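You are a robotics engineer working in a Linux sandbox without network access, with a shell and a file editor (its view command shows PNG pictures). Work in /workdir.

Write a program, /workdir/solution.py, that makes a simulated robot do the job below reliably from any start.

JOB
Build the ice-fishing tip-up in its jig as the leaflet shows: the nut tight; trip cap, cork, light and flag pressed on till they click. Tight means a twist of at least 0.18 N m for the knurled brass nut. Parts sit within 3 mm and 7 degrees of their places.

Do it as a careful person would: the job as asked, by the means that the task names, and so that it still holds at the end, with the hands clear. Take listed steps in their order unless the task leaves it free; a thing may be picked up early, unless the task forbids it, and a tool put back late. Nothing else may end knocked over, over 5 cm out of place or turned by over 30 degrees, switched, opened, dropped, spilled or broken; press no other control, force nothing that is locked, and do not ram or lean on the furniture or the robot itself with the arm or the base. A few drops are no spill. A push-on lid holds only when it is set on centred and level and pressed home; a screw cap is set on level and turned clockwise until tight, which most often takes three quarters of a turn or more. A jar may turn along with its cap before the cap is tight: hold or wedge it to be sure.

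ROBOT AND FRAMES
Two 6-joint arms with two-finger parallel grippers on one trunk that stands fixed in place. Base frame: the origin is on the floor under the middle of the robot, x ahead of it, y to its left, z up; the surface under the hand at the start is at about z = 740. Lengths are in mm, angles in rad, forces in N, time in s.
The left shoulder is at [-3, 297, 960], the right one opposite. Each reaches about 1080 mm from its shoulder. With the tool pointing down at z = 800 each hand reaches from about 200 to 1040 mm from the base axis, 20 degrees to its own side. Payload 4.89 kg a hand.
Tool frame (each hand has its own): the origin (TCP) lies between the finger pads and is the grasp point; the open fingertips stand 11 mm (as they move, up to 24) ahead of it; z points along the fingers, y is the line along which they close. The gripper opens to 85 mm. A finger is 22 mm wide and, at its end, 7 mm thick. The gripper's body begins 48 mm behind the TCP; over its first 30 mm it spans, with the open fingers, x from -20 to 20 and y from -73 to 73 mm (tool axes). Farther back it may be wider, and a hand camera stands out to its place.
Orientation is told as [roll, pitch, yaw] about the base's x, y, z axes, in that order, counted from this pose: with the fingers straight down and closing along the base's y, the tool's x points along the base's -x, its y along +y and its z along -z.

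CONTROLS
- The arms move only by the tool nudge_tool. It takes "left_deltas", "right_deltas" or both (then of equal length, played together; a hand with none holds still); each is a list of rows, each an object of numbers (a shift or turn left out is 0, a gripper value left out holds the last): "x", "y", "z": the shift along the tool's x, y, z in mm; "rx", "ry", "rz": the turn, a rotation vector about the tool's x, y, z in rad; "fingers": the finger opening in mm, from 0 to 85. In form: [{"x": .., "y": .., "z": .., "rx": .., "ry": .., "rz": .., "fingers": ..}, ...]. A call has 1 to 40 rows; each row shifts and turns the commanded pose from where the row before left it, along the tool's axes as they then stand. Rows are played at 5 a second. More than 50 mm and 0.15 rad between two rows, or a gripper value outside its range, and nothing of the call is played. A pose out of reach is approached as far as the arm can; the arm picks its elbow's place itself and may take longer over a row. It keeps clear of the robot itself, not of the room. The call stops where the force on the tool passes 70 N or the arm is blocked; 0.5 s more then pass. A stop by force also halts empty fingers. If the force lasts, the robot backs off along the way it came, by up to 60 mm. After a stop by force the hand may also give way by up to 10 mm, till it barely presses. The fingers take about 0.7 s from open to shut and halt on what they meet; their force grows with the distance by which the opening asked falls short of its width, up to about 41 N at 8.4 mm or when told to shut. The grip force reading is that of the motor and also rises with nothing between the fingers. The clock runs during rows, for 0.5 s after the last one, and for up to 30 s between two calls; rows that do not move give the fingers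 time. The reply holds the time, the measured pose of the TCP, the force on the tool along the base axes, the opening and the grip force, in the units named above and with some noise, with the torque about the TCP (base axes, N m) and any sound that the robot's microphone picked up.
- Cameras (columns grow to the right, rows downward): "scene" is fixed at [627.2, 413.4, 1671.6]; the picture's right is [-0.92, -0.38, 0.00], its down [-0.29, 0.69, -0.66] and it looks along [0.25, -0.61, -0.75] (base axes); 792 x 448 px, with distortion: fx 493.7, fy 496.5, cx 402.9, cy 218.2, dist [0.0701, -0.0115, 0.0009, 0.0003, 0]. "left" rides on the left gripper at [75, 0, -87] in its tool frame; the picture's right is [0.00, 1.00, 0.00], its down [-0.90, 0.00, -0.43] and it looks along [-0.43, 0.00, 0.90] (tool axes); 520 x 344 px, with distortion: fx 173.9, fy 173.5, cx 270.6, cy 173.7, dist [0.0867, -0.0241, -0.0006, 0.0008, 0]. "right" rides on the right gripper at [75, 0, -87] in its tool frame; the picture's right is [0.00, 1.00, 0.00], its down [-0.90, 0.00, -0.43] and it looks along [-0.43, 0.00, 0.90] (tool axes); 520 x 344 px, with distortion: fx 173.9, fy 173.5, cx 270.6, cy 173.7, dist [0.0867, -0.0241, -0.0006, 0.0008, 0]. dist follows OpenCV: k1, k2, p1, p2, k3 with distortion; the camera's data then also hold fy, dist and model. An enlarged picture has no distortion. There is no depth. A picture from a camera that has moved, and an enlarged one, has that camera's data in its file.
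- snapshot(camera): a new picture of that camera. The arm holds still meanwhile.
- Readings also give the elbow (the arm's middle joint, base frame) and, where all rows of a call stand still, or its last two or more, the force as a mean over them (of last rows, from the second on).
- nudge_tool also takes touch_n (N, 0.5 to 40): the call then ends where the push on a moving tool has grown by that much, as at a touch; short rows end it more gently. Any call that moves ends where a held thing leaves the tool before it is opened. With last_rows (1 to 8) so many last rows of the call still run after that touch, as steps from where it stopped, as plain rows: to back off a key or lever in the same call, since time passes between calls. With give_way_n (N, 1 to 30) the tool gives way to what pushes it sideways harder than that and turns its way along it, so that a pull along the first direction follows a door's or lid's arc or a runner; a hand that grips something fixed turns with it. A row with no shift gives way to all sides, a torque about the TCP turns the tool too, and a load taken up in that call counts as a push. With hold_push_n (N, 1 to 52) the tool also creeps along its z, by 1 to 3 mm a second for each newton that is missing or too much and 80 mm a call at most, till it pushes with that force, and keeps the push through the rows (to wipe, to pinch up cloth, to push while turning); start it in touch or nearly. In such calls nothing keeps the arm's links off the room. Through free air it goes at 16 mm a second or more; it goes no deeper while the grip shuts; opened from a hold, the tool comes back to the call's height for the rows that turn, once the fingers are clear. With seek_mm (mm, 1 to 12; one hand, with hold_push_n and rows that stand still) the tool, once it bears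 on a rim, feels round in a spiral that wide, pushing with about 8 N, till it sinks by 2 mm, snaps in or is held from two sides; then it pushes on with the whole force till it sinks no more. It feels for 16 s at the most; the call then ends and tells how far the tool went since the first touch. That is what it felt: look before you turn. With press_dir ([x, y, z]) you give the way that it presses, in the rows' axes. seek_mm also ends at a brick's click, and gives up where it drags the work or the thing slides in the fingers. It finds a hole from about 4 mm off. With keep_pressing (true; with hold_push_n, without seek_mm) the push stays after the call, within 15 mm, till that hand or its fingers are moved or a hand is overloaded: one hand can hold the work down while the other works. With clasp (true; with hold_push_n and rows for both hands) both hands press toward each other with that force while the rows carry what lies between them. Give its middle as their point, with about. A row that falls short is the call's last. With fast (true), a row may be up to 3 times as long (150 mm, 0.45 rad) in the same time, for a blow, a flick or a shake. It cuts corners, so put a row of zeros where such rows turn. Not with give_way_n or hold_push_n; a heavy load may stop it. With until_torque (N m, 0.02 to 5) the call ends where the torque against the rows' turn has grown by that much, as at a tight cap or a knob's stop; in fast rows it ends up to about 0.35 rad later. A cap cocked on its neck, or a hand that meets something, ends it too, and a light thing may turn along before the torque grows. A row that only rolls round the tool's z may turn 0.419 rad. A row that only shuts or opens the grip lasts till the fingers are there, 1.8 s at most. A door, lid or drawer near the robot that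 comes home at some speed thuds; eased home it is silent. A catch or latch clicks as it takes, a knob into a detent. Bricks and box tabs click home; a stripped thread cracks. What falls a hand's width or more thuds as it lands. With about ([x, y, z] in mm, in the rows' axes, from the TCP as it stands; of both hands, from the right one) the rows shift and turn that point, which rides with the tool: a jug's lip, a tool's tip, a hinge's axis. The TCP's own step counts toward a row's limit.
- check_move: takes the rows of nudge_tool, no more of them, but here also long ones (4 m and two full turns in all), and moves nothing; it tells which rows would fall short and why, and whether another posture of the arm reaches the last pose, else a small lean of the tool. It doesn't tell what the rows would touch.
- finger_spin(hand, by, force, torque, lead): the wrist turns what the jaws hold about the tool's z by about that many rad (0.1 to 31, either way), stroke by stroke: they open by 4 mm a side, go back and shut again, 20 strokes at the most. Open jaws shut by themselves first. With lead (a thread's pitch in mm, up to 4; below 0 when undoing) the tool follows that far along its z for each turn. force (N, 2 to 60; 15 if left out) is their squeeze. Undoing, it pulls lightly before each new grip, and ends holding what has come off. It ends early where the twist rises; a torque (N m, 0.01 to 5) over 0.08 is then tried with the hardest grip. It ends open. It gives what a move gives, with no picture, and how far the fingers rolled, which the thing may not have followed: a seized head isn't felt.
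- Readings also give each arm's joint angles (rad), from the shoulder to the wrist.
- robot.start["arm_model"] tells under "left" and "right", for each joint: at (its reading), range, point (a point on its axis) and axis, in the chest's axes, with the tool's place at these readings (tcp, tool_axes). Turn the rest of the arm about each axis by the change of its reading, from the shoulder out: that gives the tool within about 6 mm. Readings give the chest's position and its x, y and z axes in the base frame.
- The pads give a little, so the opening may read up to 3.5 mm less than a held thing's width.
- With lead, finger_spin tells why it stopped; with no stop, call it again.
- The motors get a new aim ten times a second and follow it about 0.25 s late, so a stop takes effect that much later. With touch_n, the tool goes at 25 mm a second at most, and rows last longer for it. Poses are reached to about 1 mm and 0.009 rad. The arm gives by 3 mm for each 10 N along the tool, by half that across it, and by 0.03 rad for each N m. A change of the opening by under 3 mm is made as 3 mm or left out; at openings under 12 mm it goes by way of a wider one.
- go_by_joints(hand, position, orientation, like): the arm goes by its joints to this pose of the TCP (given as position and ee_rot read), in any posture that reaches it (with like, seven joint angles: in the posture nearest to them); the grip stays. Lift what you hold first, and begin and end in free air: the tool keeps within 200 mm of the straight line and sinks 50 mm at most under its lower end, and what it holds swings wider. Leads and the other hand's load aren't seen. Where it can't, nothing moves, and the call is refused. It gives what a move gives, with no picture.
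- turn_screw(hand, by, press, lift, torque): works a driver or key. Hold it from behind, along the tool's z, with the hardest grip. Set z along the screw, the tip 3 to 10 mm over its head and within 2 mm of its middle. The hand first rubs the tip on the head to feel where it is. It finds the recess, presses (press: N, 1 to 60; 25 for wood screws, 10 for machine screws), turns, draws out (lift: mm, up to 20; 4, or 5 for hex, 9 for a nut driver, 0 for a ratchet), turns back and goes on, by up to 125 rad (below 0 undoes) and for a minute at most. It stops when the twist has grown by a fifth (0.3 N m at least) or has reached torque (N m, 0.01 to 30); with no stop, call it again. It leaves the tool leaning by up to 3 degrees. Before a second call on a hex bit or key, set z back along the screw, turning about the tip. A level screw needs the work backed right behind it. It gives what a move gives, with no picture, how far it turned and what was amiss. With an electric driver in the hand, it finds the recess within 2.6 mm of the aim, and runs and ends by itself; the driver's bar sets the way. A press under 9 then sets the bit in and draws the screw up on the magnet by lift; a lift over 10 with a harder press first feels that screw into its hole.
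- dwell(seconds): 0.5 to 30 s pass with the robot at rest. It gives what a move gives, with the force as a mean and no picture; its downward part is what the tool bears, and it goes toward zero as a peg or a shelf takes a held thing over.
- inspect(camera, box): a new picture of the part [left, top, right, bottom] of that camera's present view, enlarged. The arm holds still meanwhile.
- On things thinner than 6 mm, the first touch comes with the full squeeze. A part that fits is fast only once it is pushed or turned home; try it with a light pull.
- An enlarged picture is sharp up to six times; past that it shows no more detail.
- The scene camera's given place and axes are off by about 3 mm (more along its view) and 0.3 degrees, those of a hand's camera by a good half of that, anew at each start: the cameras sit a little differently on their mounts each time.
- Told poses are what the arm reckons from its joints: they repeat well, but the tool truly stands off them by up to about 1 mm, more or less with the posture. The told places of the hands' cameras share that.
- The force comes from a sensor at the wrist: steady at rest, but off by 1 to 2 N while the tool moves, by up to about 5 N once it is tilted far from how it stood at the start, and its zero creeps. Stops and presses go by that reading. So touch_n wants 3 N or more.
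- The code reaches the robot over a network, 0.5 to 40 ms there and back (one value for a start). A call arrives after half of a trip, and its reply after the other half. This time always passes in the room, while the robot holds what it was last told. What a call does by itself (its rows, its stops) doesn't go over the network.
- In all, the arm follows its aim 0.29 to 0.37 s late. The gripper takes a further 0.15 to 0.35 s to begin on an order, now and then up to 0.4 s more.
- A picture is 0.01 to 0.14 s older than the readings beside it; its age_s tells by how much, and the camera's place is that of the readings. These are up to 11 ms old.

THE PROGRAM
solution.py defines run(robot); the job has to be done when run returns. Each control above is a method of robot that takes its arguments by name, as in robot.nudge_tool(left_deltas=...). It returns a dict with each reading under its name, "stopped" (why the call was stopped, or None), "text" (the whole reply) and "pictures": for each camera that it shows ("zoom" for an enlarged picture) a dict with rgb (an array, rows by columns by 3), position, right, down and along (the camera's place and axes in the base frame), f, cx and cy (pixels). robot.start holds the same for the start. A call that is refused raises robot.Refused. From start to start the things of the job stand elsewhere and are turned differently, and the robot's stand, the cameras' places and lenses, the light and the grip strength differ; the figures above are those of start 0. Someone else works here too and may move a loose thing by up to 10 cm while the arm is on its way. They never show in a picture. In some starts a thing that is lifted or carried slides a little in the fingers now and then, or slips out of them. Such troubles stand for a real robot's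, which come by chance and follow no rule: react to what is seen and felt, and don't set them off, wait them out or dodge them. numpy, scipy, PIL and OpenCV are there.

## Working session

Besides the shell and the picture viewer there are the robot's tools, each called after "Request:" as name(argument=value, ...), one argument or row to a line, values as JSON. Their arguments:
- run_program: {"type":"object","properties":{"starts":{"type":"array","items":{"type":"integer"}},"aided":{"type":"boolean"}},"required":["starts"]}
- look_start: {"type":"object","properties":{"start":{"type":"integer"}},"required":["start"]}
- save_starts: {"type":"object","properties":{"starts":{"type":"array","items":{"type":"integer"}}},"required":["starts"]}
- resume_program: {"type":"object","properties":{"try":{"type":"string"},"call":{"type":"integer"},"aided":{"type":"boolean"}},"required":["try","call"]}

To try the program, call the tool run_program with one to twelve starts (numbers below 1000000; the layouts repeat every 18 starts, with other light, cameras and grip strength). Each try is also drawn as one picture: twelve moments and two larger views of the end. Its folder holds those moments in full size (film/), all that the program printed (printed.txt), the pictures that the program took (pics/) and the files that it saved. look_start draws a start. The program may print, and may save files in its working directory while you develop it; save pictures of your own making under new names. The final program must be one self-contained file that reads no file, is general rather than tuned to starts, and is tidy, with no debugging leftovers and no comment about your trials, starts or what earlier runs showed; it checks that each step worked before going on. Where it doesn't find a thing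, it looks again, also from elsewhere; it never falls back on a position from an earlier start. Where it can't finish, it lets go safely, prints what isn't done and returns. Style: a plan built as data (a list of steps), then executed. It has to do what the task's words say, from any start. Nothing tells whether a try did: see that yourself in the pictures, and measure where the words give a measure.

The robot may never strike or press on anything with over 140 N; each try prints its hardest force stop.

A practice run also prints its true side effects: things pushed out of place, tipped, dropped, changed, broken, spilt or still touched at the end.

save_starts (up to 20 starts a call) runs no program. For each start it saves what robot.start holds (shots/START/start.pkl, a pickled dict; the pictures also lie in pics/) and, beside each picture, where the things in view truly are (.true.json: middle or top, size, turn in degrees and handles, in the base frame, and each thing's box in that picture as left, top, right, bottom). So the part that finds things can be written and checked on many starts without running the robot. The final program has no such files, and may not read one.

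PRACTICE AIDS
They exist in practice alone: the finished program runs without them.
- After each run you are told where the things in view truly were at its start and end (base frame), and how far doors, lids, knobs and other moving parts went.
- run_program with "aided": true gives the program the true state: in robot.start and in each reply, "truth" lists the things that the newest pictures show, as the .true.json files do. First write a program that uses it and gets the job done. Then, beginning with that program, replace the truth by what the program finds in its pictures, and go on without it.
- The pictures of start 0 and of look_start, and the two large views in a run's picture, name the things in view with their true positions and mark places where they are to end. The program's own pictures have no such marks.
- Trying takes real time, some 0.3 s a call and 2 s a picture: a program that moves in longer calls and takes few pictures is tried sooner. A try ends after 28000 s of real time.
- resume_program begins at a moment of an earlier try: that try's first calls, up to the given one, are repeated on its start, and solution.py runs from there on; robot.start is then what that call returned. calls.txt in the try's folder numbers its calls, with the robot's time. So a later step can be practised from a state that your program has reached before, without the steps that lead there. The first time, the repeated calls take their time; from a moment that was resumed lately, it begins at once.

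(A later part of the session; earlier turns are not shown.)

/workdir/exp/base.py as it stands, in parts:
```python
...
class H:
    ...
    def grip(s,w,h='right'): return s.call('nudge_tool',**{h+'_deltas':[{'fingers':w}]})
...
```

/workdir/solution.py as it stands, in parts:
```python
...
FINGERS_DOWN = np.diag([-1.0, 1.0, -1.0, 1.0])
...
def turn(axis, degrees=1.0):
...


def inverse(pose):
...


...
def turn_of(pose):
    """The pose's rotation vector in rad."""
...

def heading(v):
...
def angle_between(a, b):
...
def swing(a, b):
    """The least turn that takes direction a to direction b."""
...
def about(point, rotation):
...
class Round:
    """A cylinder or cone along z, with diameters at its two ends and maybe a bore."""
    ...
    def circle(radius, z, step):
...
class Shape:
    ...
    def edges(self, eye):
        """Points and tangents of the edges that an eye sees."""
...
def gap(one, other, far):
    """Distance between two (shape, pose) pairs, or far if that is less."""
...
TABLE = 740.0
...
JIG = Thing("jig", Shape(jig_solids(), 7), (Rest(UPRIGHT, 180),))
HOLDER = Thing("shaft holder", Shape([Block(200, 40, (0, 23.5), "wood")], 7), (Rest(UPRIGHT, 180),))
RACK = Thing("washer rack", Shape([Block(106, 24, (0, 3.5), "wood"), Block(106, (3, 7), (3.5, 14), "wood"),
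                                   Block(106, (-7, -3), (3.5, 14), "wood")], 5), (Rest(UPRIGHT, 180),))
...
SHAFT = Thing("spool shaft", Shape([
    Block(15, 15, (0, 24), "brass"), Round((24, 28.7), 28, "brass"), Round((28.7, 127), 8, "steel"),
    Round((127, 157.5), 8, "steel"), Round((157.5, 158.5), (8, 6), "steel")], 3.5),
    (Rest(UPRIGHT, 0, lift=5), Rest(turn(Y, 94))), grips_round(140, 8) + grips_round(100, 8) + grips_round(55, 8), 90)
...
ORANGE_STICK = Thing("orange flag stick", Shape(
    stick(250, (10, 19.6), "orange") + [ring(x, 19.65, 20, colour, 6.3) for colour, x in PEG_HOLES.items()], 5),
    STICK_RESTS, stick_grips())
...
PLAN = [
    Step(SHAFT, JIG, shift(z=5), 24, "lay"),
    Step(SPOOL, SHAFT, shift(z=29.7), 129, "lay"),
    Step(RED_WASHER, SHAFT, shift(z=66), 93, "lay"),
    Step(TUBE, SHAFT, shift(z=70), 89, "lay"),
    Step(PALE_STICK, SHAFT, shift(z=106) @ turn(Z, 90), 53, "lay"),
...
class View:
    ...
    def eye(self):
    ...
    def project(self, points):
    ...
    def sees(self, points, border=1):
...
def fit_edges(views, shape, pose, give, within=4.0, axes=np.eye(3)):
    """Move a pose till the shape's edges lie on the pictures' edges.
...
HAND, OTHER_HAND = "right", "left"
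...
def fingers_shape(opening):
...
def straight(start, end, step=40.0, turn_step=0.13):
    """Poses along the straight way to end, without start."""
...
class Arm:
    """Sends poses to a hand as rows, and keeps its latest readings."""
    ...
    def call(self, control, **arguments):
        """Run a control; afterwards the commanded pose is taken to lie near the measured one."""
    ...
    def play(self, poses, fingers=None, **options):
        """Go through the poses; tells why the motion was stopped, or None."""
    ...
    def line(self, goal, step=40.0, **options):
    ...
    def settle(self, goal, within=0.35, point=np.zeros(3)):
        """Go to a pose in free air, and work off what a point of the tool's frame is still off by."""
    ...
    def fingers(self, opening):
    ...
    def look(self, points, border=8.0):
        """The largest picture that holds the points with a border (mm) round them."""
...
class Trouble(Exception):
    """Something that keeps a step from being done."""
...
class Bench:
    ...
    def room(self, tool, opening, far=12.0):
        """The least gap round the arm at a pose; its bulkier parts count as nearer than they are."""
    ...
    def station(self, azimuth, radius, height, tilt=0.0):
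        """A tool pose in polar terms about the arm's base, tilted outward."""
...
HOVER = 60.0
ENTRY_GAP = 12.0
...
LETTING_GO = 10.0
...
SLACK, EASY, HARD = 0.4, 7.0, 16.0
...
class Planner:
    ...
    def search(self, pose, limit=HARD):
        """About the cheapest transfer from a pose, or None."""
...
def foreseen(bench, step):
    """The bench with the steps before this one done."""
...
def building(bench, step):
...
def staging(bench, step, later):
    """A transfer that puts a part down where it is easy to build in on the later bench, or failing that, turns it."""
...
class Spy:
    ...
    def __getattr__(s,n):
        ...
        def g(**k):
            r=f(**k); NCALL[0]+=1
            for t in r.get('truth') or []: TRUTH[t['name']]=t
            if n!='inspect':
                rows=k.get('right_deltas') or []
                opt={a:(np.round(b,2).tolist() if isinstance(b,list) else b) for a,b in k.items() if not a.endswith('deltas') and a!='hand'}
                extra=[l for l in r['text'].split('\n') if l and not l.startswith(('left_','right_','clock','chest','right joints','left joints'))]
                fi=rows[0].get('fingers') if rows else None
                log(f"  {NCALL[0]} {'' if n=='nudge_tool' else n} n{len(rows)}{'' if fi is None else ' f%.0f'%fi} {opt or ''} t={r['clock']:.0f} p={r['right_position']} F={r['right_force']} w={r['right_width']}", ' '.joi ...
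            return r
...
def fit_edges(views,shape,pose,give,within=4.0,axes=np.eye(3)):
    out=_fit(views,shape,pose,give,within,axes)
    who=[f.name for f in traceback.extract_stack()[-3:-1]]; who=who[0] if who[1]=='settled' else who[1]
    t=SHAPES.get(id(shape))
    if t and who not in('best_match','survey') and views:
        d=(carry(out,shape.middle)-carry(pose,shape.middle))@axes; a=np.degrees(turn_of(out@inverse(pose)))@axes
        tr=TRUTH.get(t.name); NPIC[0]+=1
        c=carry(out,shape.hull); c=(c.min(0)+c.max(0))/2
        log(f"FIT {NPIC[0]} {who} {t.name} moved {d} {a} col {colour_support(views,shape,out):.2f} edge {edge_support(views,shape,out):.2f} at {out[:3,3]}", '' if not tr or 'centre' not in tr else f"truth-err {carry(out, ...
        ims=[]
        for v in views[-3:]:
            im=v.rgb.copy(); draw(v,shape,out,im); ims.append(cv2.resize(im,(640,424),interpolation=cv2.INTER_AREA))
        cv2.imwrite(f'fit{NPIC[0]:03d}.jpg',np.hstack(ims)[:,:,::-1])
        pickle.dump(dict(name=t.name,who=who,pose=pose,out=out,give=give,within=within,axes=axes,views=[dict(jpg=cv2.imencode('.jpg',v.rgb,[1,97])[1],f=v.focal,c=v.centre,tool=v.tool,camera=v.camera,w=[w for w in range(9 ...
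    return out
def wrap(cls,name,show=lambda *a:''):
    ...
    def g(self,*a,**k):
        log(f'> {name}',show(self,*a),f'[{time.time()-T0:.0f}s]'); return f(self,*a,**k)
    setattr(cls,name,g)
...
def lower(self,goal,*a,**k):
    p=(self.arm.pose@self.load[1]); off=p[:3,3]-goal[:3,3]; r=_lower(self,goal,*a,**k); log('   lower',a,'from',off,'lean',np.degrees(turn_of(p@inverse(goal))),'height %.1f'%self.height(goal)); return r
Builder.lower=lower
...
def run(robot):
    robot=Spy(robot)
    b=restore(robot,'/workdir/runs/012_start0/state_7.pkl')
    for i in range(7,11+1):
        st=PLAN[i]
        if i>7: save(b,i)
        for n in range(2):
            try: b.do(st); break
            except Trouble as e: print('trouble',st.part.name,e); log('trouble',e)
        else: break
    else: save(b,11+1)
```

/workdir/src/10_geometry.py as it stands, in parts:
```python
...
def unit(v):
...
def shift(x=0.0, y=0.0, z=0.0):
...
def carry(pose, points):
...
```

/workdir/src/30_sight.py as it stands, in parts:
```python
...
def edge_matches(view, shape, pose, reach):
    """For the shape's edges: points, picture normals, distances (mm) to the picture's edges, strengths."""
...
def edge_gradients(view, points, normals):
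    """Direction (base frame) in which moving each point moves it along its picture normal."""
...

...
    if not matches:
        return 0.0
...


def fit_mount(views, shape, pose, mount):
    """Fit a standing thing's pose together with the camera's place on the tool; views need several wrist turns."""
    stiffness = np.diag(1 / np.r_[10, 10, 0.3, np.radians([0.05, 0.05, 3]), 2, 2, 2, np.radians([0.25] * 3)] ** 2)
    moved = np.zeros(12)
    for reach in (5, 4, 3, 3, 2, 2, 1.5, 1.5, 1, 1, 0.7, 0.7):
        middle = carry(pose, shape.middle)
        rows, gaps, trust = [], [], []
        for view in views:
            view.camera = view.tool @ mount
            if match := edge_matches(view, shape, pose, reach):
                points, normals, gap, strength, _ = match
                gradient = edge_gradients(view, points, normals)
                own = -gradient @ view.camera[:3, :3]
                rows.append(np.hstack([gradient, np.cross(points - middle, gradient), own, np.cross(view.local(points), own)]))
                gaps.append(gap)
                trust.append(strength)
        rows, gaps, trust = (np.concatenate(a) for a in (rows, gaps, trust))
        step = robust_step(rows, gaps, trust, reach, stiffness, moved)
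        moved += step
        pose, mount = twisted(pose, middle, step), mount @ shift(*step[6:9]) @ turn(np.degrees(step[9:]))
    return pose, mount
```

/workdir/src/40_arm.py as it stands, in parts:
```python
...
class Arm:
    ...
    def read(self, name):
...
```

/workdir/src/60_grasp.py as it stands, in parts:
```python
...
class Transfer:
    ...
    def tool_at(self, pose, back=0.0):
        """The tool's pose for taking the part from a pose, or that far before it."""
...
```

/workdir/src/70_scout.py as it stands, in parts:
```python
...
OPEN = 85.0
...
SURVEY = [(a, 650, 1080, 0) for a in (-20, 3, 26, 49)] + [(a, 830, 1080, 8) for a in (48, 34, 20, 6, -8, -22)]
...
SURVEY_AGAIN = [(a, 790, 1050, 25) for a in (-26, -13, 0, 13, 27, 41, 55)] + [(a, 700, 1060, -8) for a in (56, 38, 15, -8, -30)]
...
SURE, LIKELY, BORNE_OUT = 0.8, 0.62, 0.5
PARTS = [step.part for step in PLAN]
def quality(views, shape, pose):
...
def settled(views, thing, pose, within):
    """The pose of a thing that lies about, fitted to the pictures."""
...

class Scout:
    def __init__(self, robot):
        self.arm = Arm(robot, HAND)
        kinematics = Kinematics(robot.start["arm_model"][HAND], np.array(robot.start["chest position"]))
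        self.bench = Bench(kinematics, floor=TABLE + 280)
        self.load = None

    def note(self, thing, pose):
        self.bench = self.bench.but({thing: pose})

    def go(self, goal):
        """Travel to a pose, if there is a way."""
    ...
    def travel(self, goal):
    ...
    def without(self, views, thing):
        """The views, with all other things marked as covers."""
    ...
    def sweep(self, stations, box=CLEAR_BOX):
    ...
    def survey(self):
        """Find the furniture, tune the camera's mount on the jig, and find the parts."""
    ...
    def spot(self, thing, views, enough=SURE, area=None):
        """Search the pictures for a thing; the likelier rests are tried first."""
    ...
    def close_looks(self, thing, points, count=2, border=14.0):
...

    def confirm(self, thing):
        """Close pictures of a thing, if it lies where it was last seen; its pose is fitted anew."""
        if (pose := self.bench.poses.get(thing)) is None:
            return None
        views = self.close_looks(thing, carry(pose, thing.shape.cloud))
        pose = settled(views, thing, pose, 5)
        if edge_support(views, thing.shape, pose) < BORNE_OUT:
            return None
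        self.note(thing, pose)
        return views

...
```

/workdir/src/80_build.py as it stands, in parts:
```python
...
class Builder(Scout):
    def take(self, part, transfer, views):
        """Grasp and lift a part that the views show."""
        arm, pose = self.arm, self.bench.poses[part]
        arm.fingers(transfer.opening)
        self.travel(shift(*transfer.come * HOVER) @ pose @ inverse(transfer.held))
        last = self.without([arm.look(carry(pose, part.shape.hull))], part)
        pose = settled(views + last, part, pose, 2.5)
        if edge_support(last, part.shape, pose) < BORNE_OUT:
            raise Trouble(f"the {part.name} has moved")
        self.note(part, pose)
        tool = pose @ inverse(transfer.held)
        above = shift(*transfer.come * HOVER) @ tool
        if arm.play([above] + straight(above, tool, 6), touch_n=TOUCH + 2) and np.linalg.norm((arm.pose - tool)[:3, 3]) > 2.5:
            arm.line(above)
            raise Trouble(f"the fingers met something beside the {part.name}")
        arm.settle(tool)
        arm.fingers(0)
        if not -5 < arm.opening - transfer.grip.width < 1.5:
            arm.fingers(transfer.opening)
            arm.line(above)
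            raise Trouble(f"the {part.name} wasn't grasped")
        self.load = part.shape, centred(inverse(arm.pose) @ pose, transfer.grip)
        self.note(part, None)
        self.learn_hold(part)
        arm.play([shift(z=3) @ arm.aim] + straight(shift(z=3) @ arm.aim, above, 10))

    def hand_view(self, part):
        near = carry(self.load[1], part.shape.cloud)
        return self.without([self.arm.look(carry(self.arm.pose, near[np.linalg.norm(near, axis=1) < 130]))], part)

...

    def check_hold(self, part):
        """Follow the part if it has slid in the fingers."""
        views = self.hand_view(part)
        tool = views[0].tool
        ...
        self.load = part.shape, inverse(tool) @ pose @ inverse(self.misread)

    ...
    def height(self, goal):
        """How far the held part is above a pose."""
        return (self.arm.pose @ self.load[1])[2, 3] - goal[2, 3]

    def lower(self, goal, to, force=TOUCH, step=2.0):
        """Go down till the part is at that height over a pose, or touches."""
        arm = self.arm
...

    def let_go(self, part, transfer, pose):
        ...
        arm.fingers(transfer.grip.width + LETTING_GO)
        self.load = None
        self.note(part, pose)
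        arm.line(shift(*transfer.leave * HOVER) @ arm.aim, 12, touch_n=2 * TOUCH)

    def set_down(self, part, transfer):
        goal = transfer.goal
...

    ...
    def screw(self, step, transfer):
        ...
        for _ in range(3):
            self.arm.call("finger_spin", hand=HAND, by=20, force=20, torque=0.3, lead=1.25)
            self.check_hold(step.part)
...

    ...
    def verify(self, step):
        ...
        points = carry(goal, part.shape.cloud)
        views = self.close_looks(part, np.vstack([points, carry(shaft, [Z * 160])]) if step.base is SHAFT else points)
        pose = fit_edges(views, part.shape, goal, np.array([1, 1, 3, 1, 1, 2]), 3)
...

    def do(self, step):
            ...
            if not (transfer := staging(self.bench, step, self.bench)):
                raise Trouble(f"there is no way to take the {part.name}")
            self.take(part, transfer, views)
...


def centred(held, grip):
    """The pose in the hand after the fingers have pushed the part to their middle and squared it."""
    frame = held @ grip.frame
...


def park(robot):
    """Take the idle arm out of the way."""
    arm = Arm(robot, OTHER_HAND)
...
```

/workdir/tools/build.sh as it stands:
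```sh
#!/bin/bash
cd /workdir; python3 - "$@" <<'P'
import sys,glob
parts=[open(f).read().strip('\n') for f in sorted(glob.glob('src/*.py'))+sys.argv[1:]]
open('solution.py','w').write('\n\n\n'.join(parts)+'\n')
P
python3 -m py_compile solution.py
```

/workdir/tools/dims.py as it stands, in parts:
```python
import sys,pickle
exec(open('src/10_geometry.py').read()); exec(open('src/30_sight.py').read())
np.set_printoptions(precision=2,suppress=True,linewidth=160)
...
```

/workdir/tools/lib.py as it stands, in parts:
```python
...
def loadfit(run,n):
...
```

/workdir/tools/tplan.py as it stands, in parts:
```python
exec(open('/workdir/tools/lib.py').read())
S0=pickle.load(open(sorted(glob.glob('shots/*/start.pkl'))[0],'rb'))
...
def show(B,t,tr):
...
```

```bash
cd /workdir && grep -n "skews" src/20_parts.py && grep -n "failures" src/*.py && python - <<'E'
s=open('src/30_sight.py').read()
a=s.index('def edge_support('); b=s.index('def fit_mount(')
s=s[:a]+'''def edge_support(views, shape, pose, ways=()):
    """Share of the shape's edges that the pictures bear out; with ways, the least share among edges across each."""
    matches = [(view, match) for view in views if (match := edge_matches(view, shape, pose, 1.0))]
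    if not matches:
        return 0.0
    hits = np.concatenate([strength * (np.abs(gap) < 0.5 * span) for _, (_, _, gap, strength, span) in matches])
    gradients = np.vstack([unit(edge_gradients(view, *match[:2])) for view, match in matches])
    weights = [np.ones(len(hits))] + [(gradients @ way) ** 4 for way in ways]
    return float(min((hits @ weight + 0.5) / (weight.sum() + 1) for weight in weights))


'''+s[b:]
open('src/30_sight.py','w').write(s)
E
cat > /tmp/a.py <<'E'
exec(open('/workdir/tools/lib.py').read())
for run in ('011_start0','012_start0','013_start0'):
    for f in sorted(glob.glob(f'runs/{run}/fit*.pkl')):
        n=int(f[-7:-4]); F=loadfit(run,n); S=F['thing'].shape; P=F['out']; vs=F['views']
        if F['who']=='take': vs=vs[-1:]
        hand=F['who'] in('learn_hold','check_hold')
        ways=[F['axes'][:,0]] if hand else [P[:3,i] for i in range(3) if abs(P[2,i])<.8]
        if F['who']=='learn_hold' and F['give'][0]<1: continue
        d=(carry(P,S.middle)-carry(F['pose'],S.middle))@F['axes']
        print(run[:3],n,F['who'][:7],F['name'].split()[-1][:5],'%.2f %.2f'%(edge_support(vs,S,P),edge_support(vs,S,P,ways)),'off3:',' '.join('%.2f'%edge_support(vs,S,shift(*w*3)@P,ways) for w in ways), np.round(d,1) if F['who']=='learn_hold' else '')
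E
python /tmp/a.py | awk '{printf "%s%s", $0, (NR%2?" || ":"\n")}'
```

```text
60:    skews = [None] + [turn(Z, angle) for angle in (-40, -25, 25, 40)]
61:    return sum((grips_round(z, diameter, builds=False, skew=skew) for z, diameter in sections for skew in skews), ())
src/50_bench.py:20:    failures: tuple = ()
src/60_grasp.py:164:                                  and np.allclose(tool, failed, atol=12) for failed in self.bench.failures)
011 1 confirm shaft 0.80 0.79 off3: 0.21 0.20  || 011 2 take shaft 0.81 0.69 off3: 0.12 0.15 
011 3 check_h shaft 0.85 0.73 off3: 0.37  || 011 4 check_h shaft 0.80 0.59 off3: 0.29 
011 5 verify shaft 0.83 0.80 off3: 0.15 0.22  || 011 6 confirm spool 0.88 0.88 off3: 0.17 0.15 
011 7 take spool 0.52 0.36 off3: 0.07 0.04  || 011 8 check_h spool 0.76 0.76 off3: 0.05 
011 9 check_h spool 0.68 0.68 off3: 0.06  || 011 10 verify spool 0.72 0.71 off3: 0.10 0.13 
011 11 verify shaft 0.79 0.79 off3: 0.19 0.10  || 011 12 confirm washe 0.96 0.94 off3: 0.15 0.13 
011 13 take washe 1.00 0.97 off3: 0.05 0.28  || 011 14 check_h washe 0.92 0.92 off3: 0.46 
011 15 check_h washe 0.86 0.86 off3: 0.21  || 011 16 verify washe 0.84 0.82 off3: 0.09 0.08 
011 17 verify shaft 0.83 0.83 off3: 0.15 0.23  || 011 18 confirm tube 0.98 0.98 off3: 0.09 0.05 
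011 19 take tube 1.00 0.98 off3: 0.09 0.12  || 011 20 check_h tube 0.89 0.89 off3: 0.36 
011 21 check_h tube 0.77 0.77 off3: 0.26  || 011 22 verify tube 0.94 0.93 off3: 0.13 0.11 
011 23 verify shaft 0.82 0.82 off3: 0.25 0.08  || 011 24 confirm stick 0.92 0.59 off3: 0.21 0.20 
011 25 take stick 0.91 0.72 off3: 0.37 0.16  || 012 1 confirm stick 0.92 0.69 off3: 0.32 0.22 
012 2 take stick 0.95 0.78 off3: 0.31 0.18  || 012 3 confirm stick 0.00 0.00 off3: 0.00 0.00 
012 4 confirm stick 0.92 0.63 off3: 0.24 0.19  || 012 5 take stick 0.83 0.21 off3: 0.24 0.11 
012 6 check_h stick 0.87 0.58 off3: 0.08  || 012 7 check_h stick 0.67 0.26 off3: 0.42 
012 8 verify stick 0.84 0.63 off3: 0.29 0.14  || 012 9 verify shaft 0.73 0.73 off3: 0.08 0.20 
012 10 confirm stick 0.81 0.74 off3: 0.06 0.09  || 012 11 take stick 0.78 0.78 off3: 0.21 0.04 
012 12 check_h stick 0.95 0.95 off3: 0.16  || 012 13 check_h stick 0.68 0.68 off3: 0.26 
012 14 verify stick 0.81 0.74 off3: 0.13 0.12  || 012 15 verify shaft 0.68 0.68 off3: 0.25 0.25 
012 16 confirm washe 0.96 0.96 off3: 0.08 0.12  || 012 17 take washe 0.95 0.90 off3: 0.23 0.16 
012 18 check_h washe 0.88 0.88 off3: 0.56  || 012 19 check_h washe 0.81 0.80 off3: 0.51 
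012 20 verify washe 0.94 0.92 off3: 0.39 0.08  || 012 21 verify shaft 0.55 0.54 off3: 0.19 0.10 
012 22 confirm nut 0.96 0.96 off3: 0.11 0.14  || 012 23 take nut 0.95 0.92 off3: 0.12 0.22 
012 24 check_h nut 0.89 0.86 off3: 0.20  || 012 25 confirm nut 0.92 0.91 off3: 0.09 0.18 
012 26 take nut 0.83 0.81 off3: 0.07 0.07  || 012 27 check_h nut 0.88 0.88 off3: 0.18 
012 28 check_h nut 0.92 0.91 off3: 0.27  || 012 29 verify nut 0.83 0.81 off3: 0.11 0.33 
012 30 verify shaft 0.84 0.78 off3: 0.08 0.29  || 013 1 confirm nut 0.97 0.97 off3: 0.12 0.14 
013 2 take nut 0.98 0.97 off3: 0.13 0.24  || 013 4 learn_h nut 0.98 0.98 off3: 0.21 [-0.5  0.   0.9]
013 5 confirm nut 0.91 0.89 off3: 0.08 0.17  || 013 6 take nut 0.91 0.89 off3: 0.16 0.06 
013 8 learn_h nut 0.86 0.86 off3: 0.20 [-0.5  0.   0.7] || 013 9 check_h nut 0.92 0.89 off3: 0.20 
013 10 check_h nut 0.93 0.93 off3: 0.25  || 013 11 check_h nut 0.88 0.88 off3: 0.39 
013 12 check_h nut 0.75 0.75 off3: 0.30  || 013 13 verify nut 0.88 0.83 off3: 0.23 0.21 
013 14 verify shaft 0.90 0.83 off3: 0.11 0.20  || 013 15 confirm cap 0.85 0.81 off3: 0.16 0.31 
013 16 take cap 0.88 0.75 off3: 0.16 0.37  || 013 18 learn_h cap 0.82 0.82 off3: 0.27 [-0.3  0.1  0.9]
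013 19 check_h cap 0.80 0.80 off3: 0.33  || 013 20 verify cap 0.82 0.80 off3: 0.21 0.28 
013 21 verify shaft 0.00 0.00 off3: 0.00 0.00  || 013 22 confirm cork 0.86 0.80 off3: 0.14 0.14 
013 23 take cork 0.93 0.75 off3: 0.19 0.42  || 013 25 learn_h cork 0.94 0.94 off3: 0.27 [ 0.3  0.  -1.2]
013 26 check_h cork 0.95 0.95 off3: 0.27  || 013 27 verify cork 0.16 0.08 off3: 0.12 0.14 
013 28 confirm light 0.80 0.67 off3: 0.28 0.17  || 013 29 take light 0.80 0.67 off3: 0.29 0.17 
013 31 learn_h light 0.70 0.61 off3: 0.27 [ 0.6 -0.  -0.9] || 013 32 confirm light 0.82 0.71 off3: 0.14 0.15 
013 33 confirm light 0.82 0.72 off3: 0.15 0.14  || 
```

```bash
cd /workdir && cat > src/80_hand.py <<'E'
# ---------------------------------------------------------------------------
# Handling: take a part, keep track of it in the fingers, and put it down.
# ---------------------------------------------------------------------------

TOUCH = 5.0
SEEN = 0.35
GRIPPED = np.array([0.4, 0.5, 0.4, 0.4, 0.7, 0.5])
SLIDING = np.array([3, 0.3, 3, 0.3, 3, 0.3])


@dataclass
class Hold:
    """A part in the fingers: where it came from, its pose in the hand, and how pictures misread that pose."""
    part: Thing
    transfer: Transfer
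    origin: np.ndarray
    held: np.ndarray
    misread: np.ndarray = None


def centred(held, grip):
    """The pose in the hand after the fingers have pushed the part to their middle and squared it."""
    frame = held @ grip.frame
    squared = about(frame[:3, 3], swing(frame[:3, 1], Y * np.sign(frame[1, 1])))
    return shift(y=-frame[1, 3]) @ squared @ held


class Handler(Scout):
    hold = None

    @property
    def load(self):
        return self.hold and (self.hold.part.shape, self.hold.held)

    def is_holding(self):
        return self.arm.opening > self.hold.transfer.grip.width - 5

    def take(self, part, transfer, views, fitted=True):
        """Grasp and lift a loose part that the views show."""
        arm, pose = self.arm, self.bench.poses[part]
        arm.fingers(transfer.opening)
        self.bench = replace(self.bench, failures=self.bench.failures + (transfer.tool_at(pose),))
        self.travel(transfer.tool_at(pose, HOVER))
        last = self.without([arm.look(carry(pose, part.shape.hull))], part)
        pose = self.refined(views + last, part, pose, 2.5)
        if edge_support(last, part.shape, pose) < SEEN:
            raise Trouble(f"the {part.name} has moved")
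        self.note(part, pose)
        self.grasp(part, transfer, fitted)
        lifted = shift(z=3) @ arm.aim
        arm.play([lifted] + straight(lifted, transfer.tool_at(pose, HOVER), 10))
        self.check_grip()

    def grasp(self, part, transfer, fitted):
        """From the hovering pose, close the fingers on a part; fitted asks for its exact pose in the hand."""
        arm, pose = self.arm, self.bench.poses[part]
        tool, above = transfer.tool_at(pose), transfer.tool_at(pose, HOVER)
        if not arm.play([above] + straight(above, tool, 6), touch_n=TOUCH + 2):
            arm.settle(tool)
        if np.linalg.norm((arm.pose - tool)[:3, 3]) < 3:
            arm.fingers(0)
            self.hold = Hold(part, transfer, pose, centred(inverse(arm.pose) @ pose, transfer.grip))
            if self.is_holding() and arm.opening < transfer.grip.width + 2 and (not fitted or self.learn_hold()):
                return self.note(part, None)
            self.hold = None
            arm.fingers(transfer.opening)
        arm.line(above, 12)
        raise Trouble(f"the {part.name} wasn't grasped")

    def hand_view(self):
        near = carry(self.hold.held, self.hold.part.shape.cloud)
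        near = near[np.linalg.norm(near, axis=1) < 130]
        return self.without([self.arm.look(carry(self.arm.pose, near))], self.hold.part)

    def learn_hold(self):
        """Refine the pose in the hand, and note how a free fit reads it; tells whether the part is seen there."""
        hold, views = self.hold, self.hand_view()
        shape, tool = hold.part.shape, views[0].tool
        pose = fit_edges(views, shape, tool @ hold.held, GRIPPED, 2.5, tool[:3, :3])
        read = fit_edges(views, shape, pose, SLIDING, 4, tool[:3, :3])
        hold.held, hold.misread = inverse(tool) @ pose, inverse(pose) @ read
        return edge_support(views, shape, read) > SEEN and np.linalg.norm(carry(read - pose, shape.middle)) < 3

    def follow_slide(self):
        """Look whether the part has slid in the fingers, and take account of it."""
        hold, views = self.hold, self.hand_view()
        shape, tool = hold.part.shape, views[0].tool
        fits = []
        for x, z in ((0, 0), (-5, 0), (5, 0), (0, 5), (-5, 5), (5, 5)):
            pose = fit_edges(views, shape, tool @ shift(x, 0, z) @ hold.held @ hold.misread, SLIDING, 4, tool[:3, :3])
            support = edge_support(views, shape, pose) + edge_support(views, shape, pose, [tool[:3, 0], tool[:3, 2]])
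            fits.append((support / 2 + 0.15 * (x == z == 0), pose))
        support, pose = max(fits, key=lambda fit: fit[0])
        if support < SEEN:
            raise Trouble(f"the {hold.part.name} has turned in the fingers")
        hold.held = inverse(tool) @ pose @ inverse(hold.misread)

    def check_grip(self):
        if not self.is_holding():
            raise Trouble(f"the {self.hold.part.name} has slipped out")

    def bring(self, goal, height):
        """Carry the part to a height over a pose."""
        self.travel(shift(z=height) @ goal @ inverse(self.hold.held))
        self.check_grip()

    def height(self, goal):
        """How far the held part is above a pose."""
        return (self.arm.pose @ self.hold.held)[2, 3] - goal[2, 3]

    def lower(self, goal, to, force=TOUCH, step=1.0):
        """Go down till the part is at that height over a pose, or touches."""
        self.arm.line(shift(z=to - self.height(goal)) @ self.arm.aim, step, touch_n=force)
        self.check_grip()

    def let_go(self, pose, leave):
        arm, hold = self.arm, self.hold
        arm.fingers(hold.transfer.grip.width + LETTING_GO)
        self.hold = None
        self.note(hold.part, pose)
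        arm.line(shift(*leave * HOVER) @ arm.aim, 12, touch_n=2 * TOUCH)

    def set_down(self, goal, leave, anyhow=False):
        """Put the part down by touch."""
        self.bring(goal, 20 + ENTRY_GAP)
        self.lower(goal, 10, step=4)
        if self.height(goal) < 13:
            self.lower(goal, -6, 3.5)
        if self.height(goal) > 9 and not anyhow:
            self.arm.line(shift(z=20) @ self.arm.aim)
            raise Trouble(f"something lies where the {self.hold.part.name} was to be put")
        self.let_go(goal, leave)

    def free_hand(self):
        """After trouble: put back what is still held, or note about where it fell."""
        arm, hold = self.arm, self.hold
        if hold is None:
            return
        arm.call("dwell", seconds=1.5)
        try:
            self.check_grip()
            self.set_down(hold.transfer.grip.squared(hold.origin), hold.transfer.come, anyhow=True)
        except Trouble:
            pose = arm.pose @ hold.held
            pose = shift(z=TABLE - carry(pose, hold.part.shape.hull)[:, 2].min()) @ pose
            if self.is_holding():
                arm.line(pose @ inverse(hold.held), 4, touch_n=TOUCH)
            self.let_go(pose, Z)
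E
git rm -q --cached src/80_build.py 2>/dev/null; mv src/80_build.py exp/old_build.py.txt
cat > src/90_build.py <<'E'
# ---------------------------------------------------------------------------
# Building: bring each part to its seat, finish it and check it.
# ---------------------------------------------------------------------------

ATTEMPTS = 8
NUT_TORQUE, THREAD_PITCH = 0.3, 1.25
PRESSES = (30.0, 40.0)


class Builder(Handler):
    offered = None
    fastened = False

    def persist(self, work, step):
        """Repeat some work on a step till it tells that it is done."""
        for attempt in range(ATTEMPTS):
            try:
                if work(step):
                    return
            except Trouble as trouble:
                print(f"Setback: {trouble}.")
                self.free_hand()
                if attempt == 3:
                    self.look_again([later.part for later in PLAN[PLAN.index(step) + 1:]])
        raise Trouble(f"the {step.part.name} can't be put in place")

    def clear(self, step):
        """Before building, move a part that lies on the jig or would be shut in by the growing tip-up."""
        part, later = step.part, foreseen(self.bench, step)
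        if (pose := self.bench.poses.get(part)) is None:
            self.locate(part)
            return False
        to_jig = gap((part.shape, pose), (JIG.shape, self.bench.poses[JIG]), 120)
        if to_jig < 120 and (to_jig < 2 or not (building(later, step).search(pose, EASY) or staging(later, step, later))):
            self.stage(step, self.locate(part))
        return True

    def stage(self, step, views):
        """Move a part to where it is easy to take, if there is a way."""
        if transfer := staging(self.bench, step, foreseen(self.bench, step)):
            self.take(step.part, transfer, views, fitted=False)
            self.set_down(transfer.goal, transfer.leave)
        return bool(transfer)

    def neighbours(self, step):
        """The later steps whose parts lie close to this part or to its seat, nearest first."""
        poses, shape = self.bench.poses, step.part.shape
        gaps = {later: min(gap((later.part.shape, poses[later.part]), (shape, pose), 70)
                           for pose in (poses[step.part], step.goal(self.bench)))
                for later in PLAN[PLAN.index(step) + 1:] if later.part in poses}
        return sorted((later for later in gaps if gaps[later] < 70), key=gaps.get)

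    def fetch(self, step):
        """Take the part with a hold that builds it in; where there is none, first move it or a neighbour."""
        part = step.part
        for moves in range(4):
            views = self.locate(part)
            planner, pose = building(self.bench, step), self.bench.poses[part]
            transfer = planner.search(pose, EASY + 2 * moves)
            if not transfer and moves < 3 and self.stage(step, views):
                continue
            if transfer := transfer or planner.search(pose):
                self.take(part, transfer, views)
                return transfer
            if not any(self.stage(later, self.locate(later.part)) for later in self.neighbours(step)):
                break
        raise Trouble(f"there is no way to take the {part.name}")

    def build(self, step):
        """One round of work on a step: check it, finish it anew where it stands too high, or bring the part."""
        if (pose := self.offered and self.find_on_seat(step)) is None:
            self.offered, self.fastened = None, False
            self.find_hole(step)
            self.enter(step, self.fetch(step))
        elif self.is_home(step, pose):
            self.offered = None
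            return True
        else:
            self.regrasp(step, pose)
        getattr(self, step.finish)(self.offered)
        return False

    def find_hole(self, step):
        """Tightening and pressing shift the flag stick, so its holes are looked at anew."""
        if step.base is ORANGE_STICK:
            views = self.close_looks(step.base, carry(step.goal(self.bench), [Z * 14]), border=40)
            pose = fit_edges(views, step.base.shape, self.bench.poses[step.base], np.array([1, 1, 0.3, 0.2, 0.2, 1.5]), 4)
            if edge_support(views, step.base.shape, pose) < SEEN:
                raise Trouble(f"the hole for the {step.part.name} isn't seen")
            self.note(step.base, pose)

    def enter(self, step, transfer):
        """Set the part on the shaft or into its hole: by sight, then also by feel."""
        arm, goal = self.arm, transfer.goal
        self.bring(goal, step.entry + ENTRY_GAP)
        self.offered, arm.heard = transfer, ""
        remedies = [None, self.feel, self.feel, lambda: self.wiggle(goal, 47 if step.part is SHAFT else 3)]
        for remedy in remedies:
            self.follow_slide()
            arm.settle(shift(z=step.entry + 4) @ goal @ inverse(self.hold.held), point=self.hold.held[:3, 3])
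            self.lower(goal, max(step.entry - 8, transfer.slide))
            if remedy and self.height(goal) > step.entry - 3.5:
                remedy()
            if self.height(goal) <= step.entry - 3.5:
                return
            arm.line(shift(z=ENTRY_GAP) @ arm.aim)
        raise Trouble(f"the {step.part.name} doesn't go in")

    def push(self, poses, force, **options):
        """Go through poses while pushing straight down, then ease the push."""
        arm = self.arm
        arm.play(poses, hold_push_n=force, press_dir=[float(v) for v in -arm.aim[2, :3]], **options)
        self.check_grip()

    def feel(self):
        self.push([self.arm.aim] * 2, 8, seek_mm=4)

    def wiggle(self, goal, degrees):
        """Turn the part to and fro under a light push, till its sides meet their guides."""
        start, centre = self.arm.aim, goal[:3, 3]
        angles = degrees * np.sin(np.linspace(0, 2 * math.pi, 40))
        poses = [about(centre, turn(Z, angle)) @ start for angle in angles]
        free = itertools.takewhile(lambda pose: self.bench.room(pose, self.arm.opening) > 0, poses[1:])
        self.push(poses[:1] + list(free), TOUCH, until_torque=0.4)

    def lay(self, transfer):
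        """Lower the part till it rests, or as far as the fingers have room."""
        goal = transfer.goal
        for degrees in (0, 1.2, 3):
            if degrees and self.height(goal) > transfer.slide + 3:
                self.wiggle(goal, degrees)
            if self.height(goal) > transfer.slide + 3:
                self.lower(goal, transfer.slide or -3, TOUCH + 3, 3)
        self.let_go(goal, transfer.leave)

    def screw(self, transfer):
        """Lower the nut onto the thread, centre the hand on it, and turn it till the twist has risen."""
        arm, goal = self.arm, transfer.goal
        self.lower(goal, 0, 4)
        height = self.height(goal)
        arm.fingers(transfer.grip.width + 8)
        self.note(self.hold.part, goal)
        self.hold = None
        for _ in range(5):
            arm.settle(shift(z=max(height, 0.5)) @ goal @ inverse(transfer.held))
            arm.call("finger_spin", hand=HAND, by=20, force=20, torque=NUT_TORQUE, lead=THREAD_PITCH)
            self.fastened = "rose to the torque" in arm.reading["text"]
            if self.fastened:
                break
            height -= 18 * THREAD_PITCH / (2 * math.pi)
        arm.line(shift(z=HOVER) @ arm.aim, 12, touch_n=2 * TOUCH)

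    def press(self, transfer):
        """Press the part down till it clicks."""
        goal = transfer.goal
        for force in PRESSES:
            self.lower(goal, self.height(goal) - 39, force)
            if clicked := "snap" in self.arm.heard or "click" in self.arm.heard:
                break
        self.fastened = clicked or self.height(goal) < 1
        self.let_go(goal, transfer.leave)

    def find_on_seat(self, step):
        """The part's pose on or over its seat, or None. The same pictures serve to place the shaft anew."""
        part, goal, shaft = step.part, step.goal(self.bench), self.bench.poses.get(SHAFT)
        points = carry(goal, part.shape.cloud)
        views = self.close_looks(part, np.vstack([points, carry(goal, [Z * (step.entry + 2)])]))
        give = np.array([1, 1, 3, 1, 1, 0.01 if part is SHAFT else 2])
        fits = []
        for height in np.arange(0, min(step.entry, 40), 5):
            pose = fit_edges(views, part.shape, shift(z=height) @ goal, give, 3.5)
            fits.append((edge_support(views, part.shape, pose, [Z]) + 0.15 * (height == 0), pose))
        support, pose = max(fits, key=lambda fit: fit[0])
        if support < BORNE_OUT:
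            return None
        self.note(part, pose)
        if step.base is SHAFT:
            give = np.array([0.3, 0.3, 0.1, 0.3, 0.3, 0.01])
            self.note(SHAFT, fit_edges(self.without(views, SHAFT), SHAFT.shape, shaft, give, 2))
        return pose

    def is_home(self, step, pose):
        error = inverse(step.goal(self.bench)) @ pose
        return (np.hypot(*error[:2, 3]) < 3 and error[2, 3] < 2.5 and np.linalg.norm(turn_of(error)) < math.radians(7)
                and (step.finish == "lay" or self.fastened))

    def regrasp(self, step, pose):
        """Take hold again of a part that isn't home yet."""
        transfer = replace(self.offered, come=self.offered.leave, opening=self.offered.grip.width + LETTING_GO)
        pose = pose @ inverse(step.goal(self.bench)) @ transfer.goal
        self.note(step.part, pose)
        self.arm.fingers(transfer.opening)
        self.travel(transfer.tool_at(pose, HOVER))
        self.grasp(step.part, transfer, fitted=False)

    def withdraw(self):
        """Leave the hand empty, open and well clear of the work."""
        self.free_hand()
        if not any(self.go(self.bench.station(azimuth, 550, 1120)) for azimuth in (0, 25, -25)):
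            self.arm.line(shift(z=HOVER) @ self.arm.aim, 12, touch_n=TOUCH)
        self.arm.fingers(OPEN)


def park(robot):
    """Take the idle arm out of the way."""
    arm = Arm(robot, OTHER_HAND)
    arm.line(shift(*arm.pose[:2, 3], 1150) @ FINGERS_DOWN)
    arm.line(shift(330, 520, 1150) @ FINGERS_DOWN)


def run(robot):
    builder, todo = Builder(robot), list(PLAN)
    try:
        park(robot)
        builder.survey()
        for step in PLAN[1:]:
            builder.persist(builder.clear, step)
        for step in PLAN:
            builder.persist(builder.build, step)
            todo.remove(step)
    except (Trouble, robot.Refused) as trouble:
        print(f"Giving up: {trouble}.")
    try:
        builder.withdraw()
    except (Trouble, robot.Refused) as trouble:
        print(f"The hand isn't clear: {trouble}.")
    print(f"Not done: {', '.join(step.part.name for step in todo)}." if todo else "The tip-up is built.")
E
python - <<'E'
def sub(f,a,b,n=1):
    s=open(f).read(); assert a in s,(f,a); open(f,'w').write(s.replace(a,b,n))
f='src/70_scout.py'
sub(f,'''class Scout:
    def __init__''','''class Scout:
    load = None

    def __init__''')
sub(f,'''        self.load = None

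''','''
''')
s=open(f).read(); a=s.index('    def confirm(')
s=s[:a]+'''    def refined(self, views, thing, pose, within):
        """A loose thing's fitted pose. The shaft's foot is hidden in the holder, but stands square with it."""
        pose = settled(views, thing, pose, within)
        if thing is SHAFT and pose[2, 2] > 0.9:
            holder = self.bench.poses.get(HOLDER, self.bench.poses[JIG])
            pose = pose @ turn(Z, (heading(holder[:3, 0]) - heading(pose[:3, 0]) + 45) % 90 - 45)
        return pose

    def confirm(self, thing, strict=False):
        """Close pictures of a thing, if it lies where it was last seen; strict also rules out a shift along its edges."""
        if (pose := self.bench.poses.get(thing)) is None:
            return None
        views = self.close_looks(thing, carry(pose, thing.shape.cloud))
        pose = self.refined(views, thing, pose, 5)
        ways = [axis for axis in pose[:3, :3].T if strict and abs(axis[2]) < 0.8]
        if edge_support(views, thing.shape, pose, ways) < BORNE_OUT:
            return None
        self.note(thing, pose)
        return views

    def locate(self, thing):
        """Close pictures of a loose thing. If it isn't where it was, search round there and then everywhere."""
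        if views := self.confirm(thing, strict=True):
            return views
        last, views = self.bench.poses.get(thing), []
        self.note(thing, None)
        if last is not None:
            around = carry(last, thing.shape.middle) * (1, 1, 0) + Round.circle(130 + thing.shape.radius / 2, TABLE, 40)[0]
            views = self.close_looks(thing, around, 3, 0)
            if self.spot(thing, views) and (close := self.confirm(thing)):
                return close
        for stations, enough in ((SURVEY, SURE), (SURVEY_AGAIN, LIKELY)):
            self.note(thing, None)
            views += self.sweep(stations)
            if self.spot(thing, views, enough) and (close := self.confirm(thing)):
                return close
        self.note(thing, None)
        raise Trouble(f"the {thing.name} isn't found")

    def look_again(self, things):
        """Search the bench for those of the things that no longer lie where they did."""
        views = self.sweep(SURVEY)
        for thing in things:
            pose = self.bench.poses.get(thing)
            if pose is None or quality(self.without(views, thing), thing.shape, pose) < LIKELY:
                self.spot(thing, views)
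'''
open(f,'w').write(s)
E
cat > exp/debug.py <<'E'
import pickle, time, re, traceback, os
np.set_printoptions(precision=2,suppress=True,linewidth=200)
LOG=open('log.txt','w'); T0=time.time(); TRUTH={}; NCALL=[0]; NPIC=[0]
NAMES={t.name:t for t in [JIG,HOLDER,RACK]+PARTS}
def log(*a): print(*a,file=LOG,flush=True)
_print=print
class Spy:
    def __init__(s,robot): s._r=robot; s.start=robot.start; s.Refused=robot.Refused
    def __getattr__(s,n):
        f=getattr(s._r,n)
        def g(**k):
            r=f(**k); NCALL[0]+=1
            for t in r.get('truth') or []: TRUTH[t['name']]=t
            if n!='inspect':
                rows=k.get('right_deltas') or []
                opt={a:(np.round(b,2).tolist() if isinstance(b,list) else b) for a,b in k.items() if not a.endswith('deltas') and a!='hand'}
                extra=[l for l in r['text'].split('\n') if l and not l.startswith(('left_','right_','clock','chest','right joints','left joints'))]
                fi=rows[0].get('fingers') if rows else None
                ex=' '.join(extra).replace("the force on the tool changed by as much as was asked; the commanded pose now lies on the row's line, as far along as the tool got",'TOUCH').replace(' (right hand)','')
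                log(f"  {NCALL[0]} {'' if n=='nudge_tool' else n} n{len(rows)}{'' if fi is None else ' f%.0f'%fi} {opt or ''} t={r['clock']:.0f} p={r['right_position']} F={r['right_force']} w={r['right_width']}", ex[:400])
            return r
        return g
def draw(v,S,P,im,col=(255,255,0),r=3):
    p,_=S.edges(carry(inverse(P),v.eye)); p=carry(P,p); p=p[v.sees(p)]
    for u in v.project(p): cv2.circle(im,tuple(int(round(a*4)) for a in u),r,col,-1,cv2.LINE_AA,2)
SHAPES={id(t.shape):t for t in NAMES.values()}
LAST={}
def record(who,t,views,pose,out,axes=np.eye(3),note=''):
    shape=t.shape
    d=(carry(out,shape.middle)-carry(pose,shape.middle))@axes; a=np.degrees(turn_of(out@inverse(pose)))@axes
    tr=TRUTH.get(t.name); NPIC[0]+=1
    log(f"FIT {NPIC[0]} {who} {t.name.split()[-1]} moved {np.round(d,1)} {np.round(a,1)} edge {edge_support(views,shape,out):.2f}/{edge_support(views,shape,out,list(axes.T)):.2f} at {np.round(out[:3,3],1)}", '' if not tr or 'centre' not in tr else f"err {np.round(carry(out,shape.middle)-tr['centre'],1)}",note)
    if not views: return
    ims=[]
    for v in views[-3:]:
        im=v.rgb.copy(); draw(v,shape,out,im); ims.append(cv2.resize(im,(640,424),interpolation=cv2.INTER_AREA))
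    cv2.imwrite(f'fit{NPIC[0]:03d}.jpg',np.hstack(ims)[:,:,::-1])
    pickle.dump(dict(name=t.name,who=who,pose=pose,out=out,axes=axes,views=[dict(jpg=cv2.imencode('.jpg',v.rgb,[1,97])[1],f=v.focal,c=v.centre,tool=v.tool,camera=v.camera,w=[w for w in range(90) if fingers_shape(w) is v.fingers[0]][0],covers=[(SHAPES[id(s)].name if id(s) in SHAPES else 'stand',p) for s,p in v.covers]) for v in views]),open(f'fit{NPIC[0]:03d}.pkl','wb'))
def around(cls,name,before=None,after=None):
    f=getattr(cls,name)
    def g(self,*a,**k):
        memo=before(self,*a) if before else None
        try: r=f(self,*a,**k)
        except Trouble as e:
            if after and name=='follow_slide': after(self,memo,'FAILED',*a)
            raise
        if after: after(self,memo,r,*a)
        return r
    setattr(cls,name,g)
def say(name,show=lambda *a:''): return lambda b,*a: log(f'> {name}',show(b,*a),f'[{time.time()-T0:.0f}s]')
def tdesc(b,part,tr,*a):
    t=tr.tool_at(b.bench.poses[part]); u=tr.goal@inverse(tr.held)
    return f"{part.name} cost {tr.cost:.1f} w{tr.grip.width:.0f}{' skew' if tr.grip.skew is not None else ''} tilt {angle_between(t[:3,2],-Z):.0f}/{angle_between(u[:3,2],-Z):.0f} slide {tr.slide} goal {np.round(tr.goal[:3,3],1)}"
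around(Handler,'take',say('take',tdesc)); around(Scout,'locate',say('locate',lambda b,t:t.name))
for n in ('enter','set_down','feel','wiggle','regrasp','look_again','withdraw'): around(Builder,n,say(n))
around(Scout,'close_looks',None,lambda b,m,r,*a:LAST.update(views=r))
around(Handler,'hand_view',None,lambda b,m,r,*a:LAST.update(views=r))
around(Scout,'refined',None,lambda b,m,r,views,t,pose,w:record('confirm' if w>3 else 'hover',t,views if w>3 else views[-1:],pose,r))
def held_after(who):
    def f(b,m,r):
        T=LAST['views'][0].tool; h=b.hold
        record(who,h.part,LAST['views'],T@m,T@h.held@(h.misread if who=='slide' else np.eye(4)),T[:3,:3],f"misread {np.round(T[:3,:3].T@carry(T@h.held@h.misread-T@h.held,h.part.shape.middle),1)} {r}" if who=='learn' else r or '')
    return f
around(Handler,'learn_hold',lambda b:b.hold.held,held_after('learn'))
around(Handler,'follow_slide',lambda b:b.hold.held@b.hold.misread,held_after('slide'))
def seat_after(b,m,r,st):
    vs=b.without(LAST['views'],st.part); record('seat',st.part,vs,m,m if r is None else r,note='NOT FOUND' if r is None else f'home {b.is_home(st,r)}')
around(Builder,'find_on_seat',lambda b,st:st.goal(b.bench),seat_after)
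around(Builder,'find_hole',lambda b,st:b.bench.poses[st.base],lambda b,m,r,st:st.base is ORANGE_STICK and record('hole',st.base,LAST['views'],m,b.bench.poses[st.base]))
def low_before(b,goal,*a):
    p=b.arm.pose@b.hold.held; return f"from {np.round(p[:3,3]-goal[:3,3],1)} lean {np.round(np.degrees(turn_of(p@inverse(goal))),1)}"
around(Handler,'lower',low_before,lambda b,m,r,goal,*a:log('   lower',np.round(a,1),m,'height %.1f'%b.height(goal)))
def spot_after(b,m,r,thing,views,*a):
    P=b.bench.poses.get(thing); tr=TRUTH.get(thing.name)
    log('spot',thing.name,r,'' if P is None else f"q {quality(views,thing.shape,P):.2f} at {np.round(P[:3,3])} up {np.round(P[2,:3],1)} {'' if not tr else np.round(carry(P,thing.shape.middle)-tr['centre'],1)}",f'[{time.time()-T0:.0f}s]')
around(Scout,'spot',None,spot_after)
def save(b,work,st):
    pickle.dump(dict(call=NCALL[0],poses={t.name:p for t,p in b.bench.poses.items()},stands=b.bench.stands,mat=b.bench.mat,kin=b.bench.kinematics.__dict__,mount=b.arm.mount,aim=b.arm.aim,lens=b.arm.lens),open(f'state_{work.__name__}{PLAN.index(st)}.pkl','wb'))
    if work.__name__=='build': log('STEP',PLAN.index(st),st.part.name,'call',NCALL[0])
around(Builder,'persist',save)
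def print(*a,file=None,**k):
    if file is None: log('PRINT',*a)
    _print(*a,file=file,**k)
_run=run
def run(robot):
    robot=Spy(robot)
    for t in robot.start.get('truth',[]): TRUTH[t['name']]=t
    _run(robot)
E
bash tools/build.sh exp/debug.py && echo built; python -m pyflakes solution.py 2>/dev/null | head
```

```text
built
```

```bash
cd /workdir && python - <<'E'
def sub(f,a,b,n=1):
    s=open(f).read(); assert a in s,(f,a); open(f,'w').write(s.replace(a,b,n))
f='src/90_build.py'
sub(f,'''            self.offered, self.fastened = None, False
            self.find_hole(step)''','''            self.find_hole(step)''')
sub(f,'self.offered, arm.heard = transfer, ""','self.offered, self.fastened, arm.heard = transfer, False, ""')
sub(f,'"""Go through poses while pushing straight down, then ease the push."""','"""Go through poses while pushing straight down."""')
sub(f,'''        if support < BORNE_OUT:
            return None
        self.note(part, pose)''','''        if support < BORNE_OUT:
            if part in self.bench.poses:
                self.note(part, fallen(part, self.bench.poses[part]))
            return None
        self.note(part, pose)''')
f='src/80_hand.py'
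sub(f,'''            pose = arm.pose @ hold.held
            pose = shift(z=TABLE - carry(pose, hold.part.shape.hull)[:, 2].min()) @ pose
''','''            pose = fallen(hold.part, arm.pose @ hold.held)
''')
sub(f,'''class Handler(Scout):''','''def fallen(part, pose):
    """The pose brought straight down to the table."""
    return shift(z=TABLE - carry(pose, part.shape.hull)[:, 2].min()) @ pose


class Handler(Scout):''')
E
bash tools/build.sh exp/debug.py
```

```text
(no output)
```

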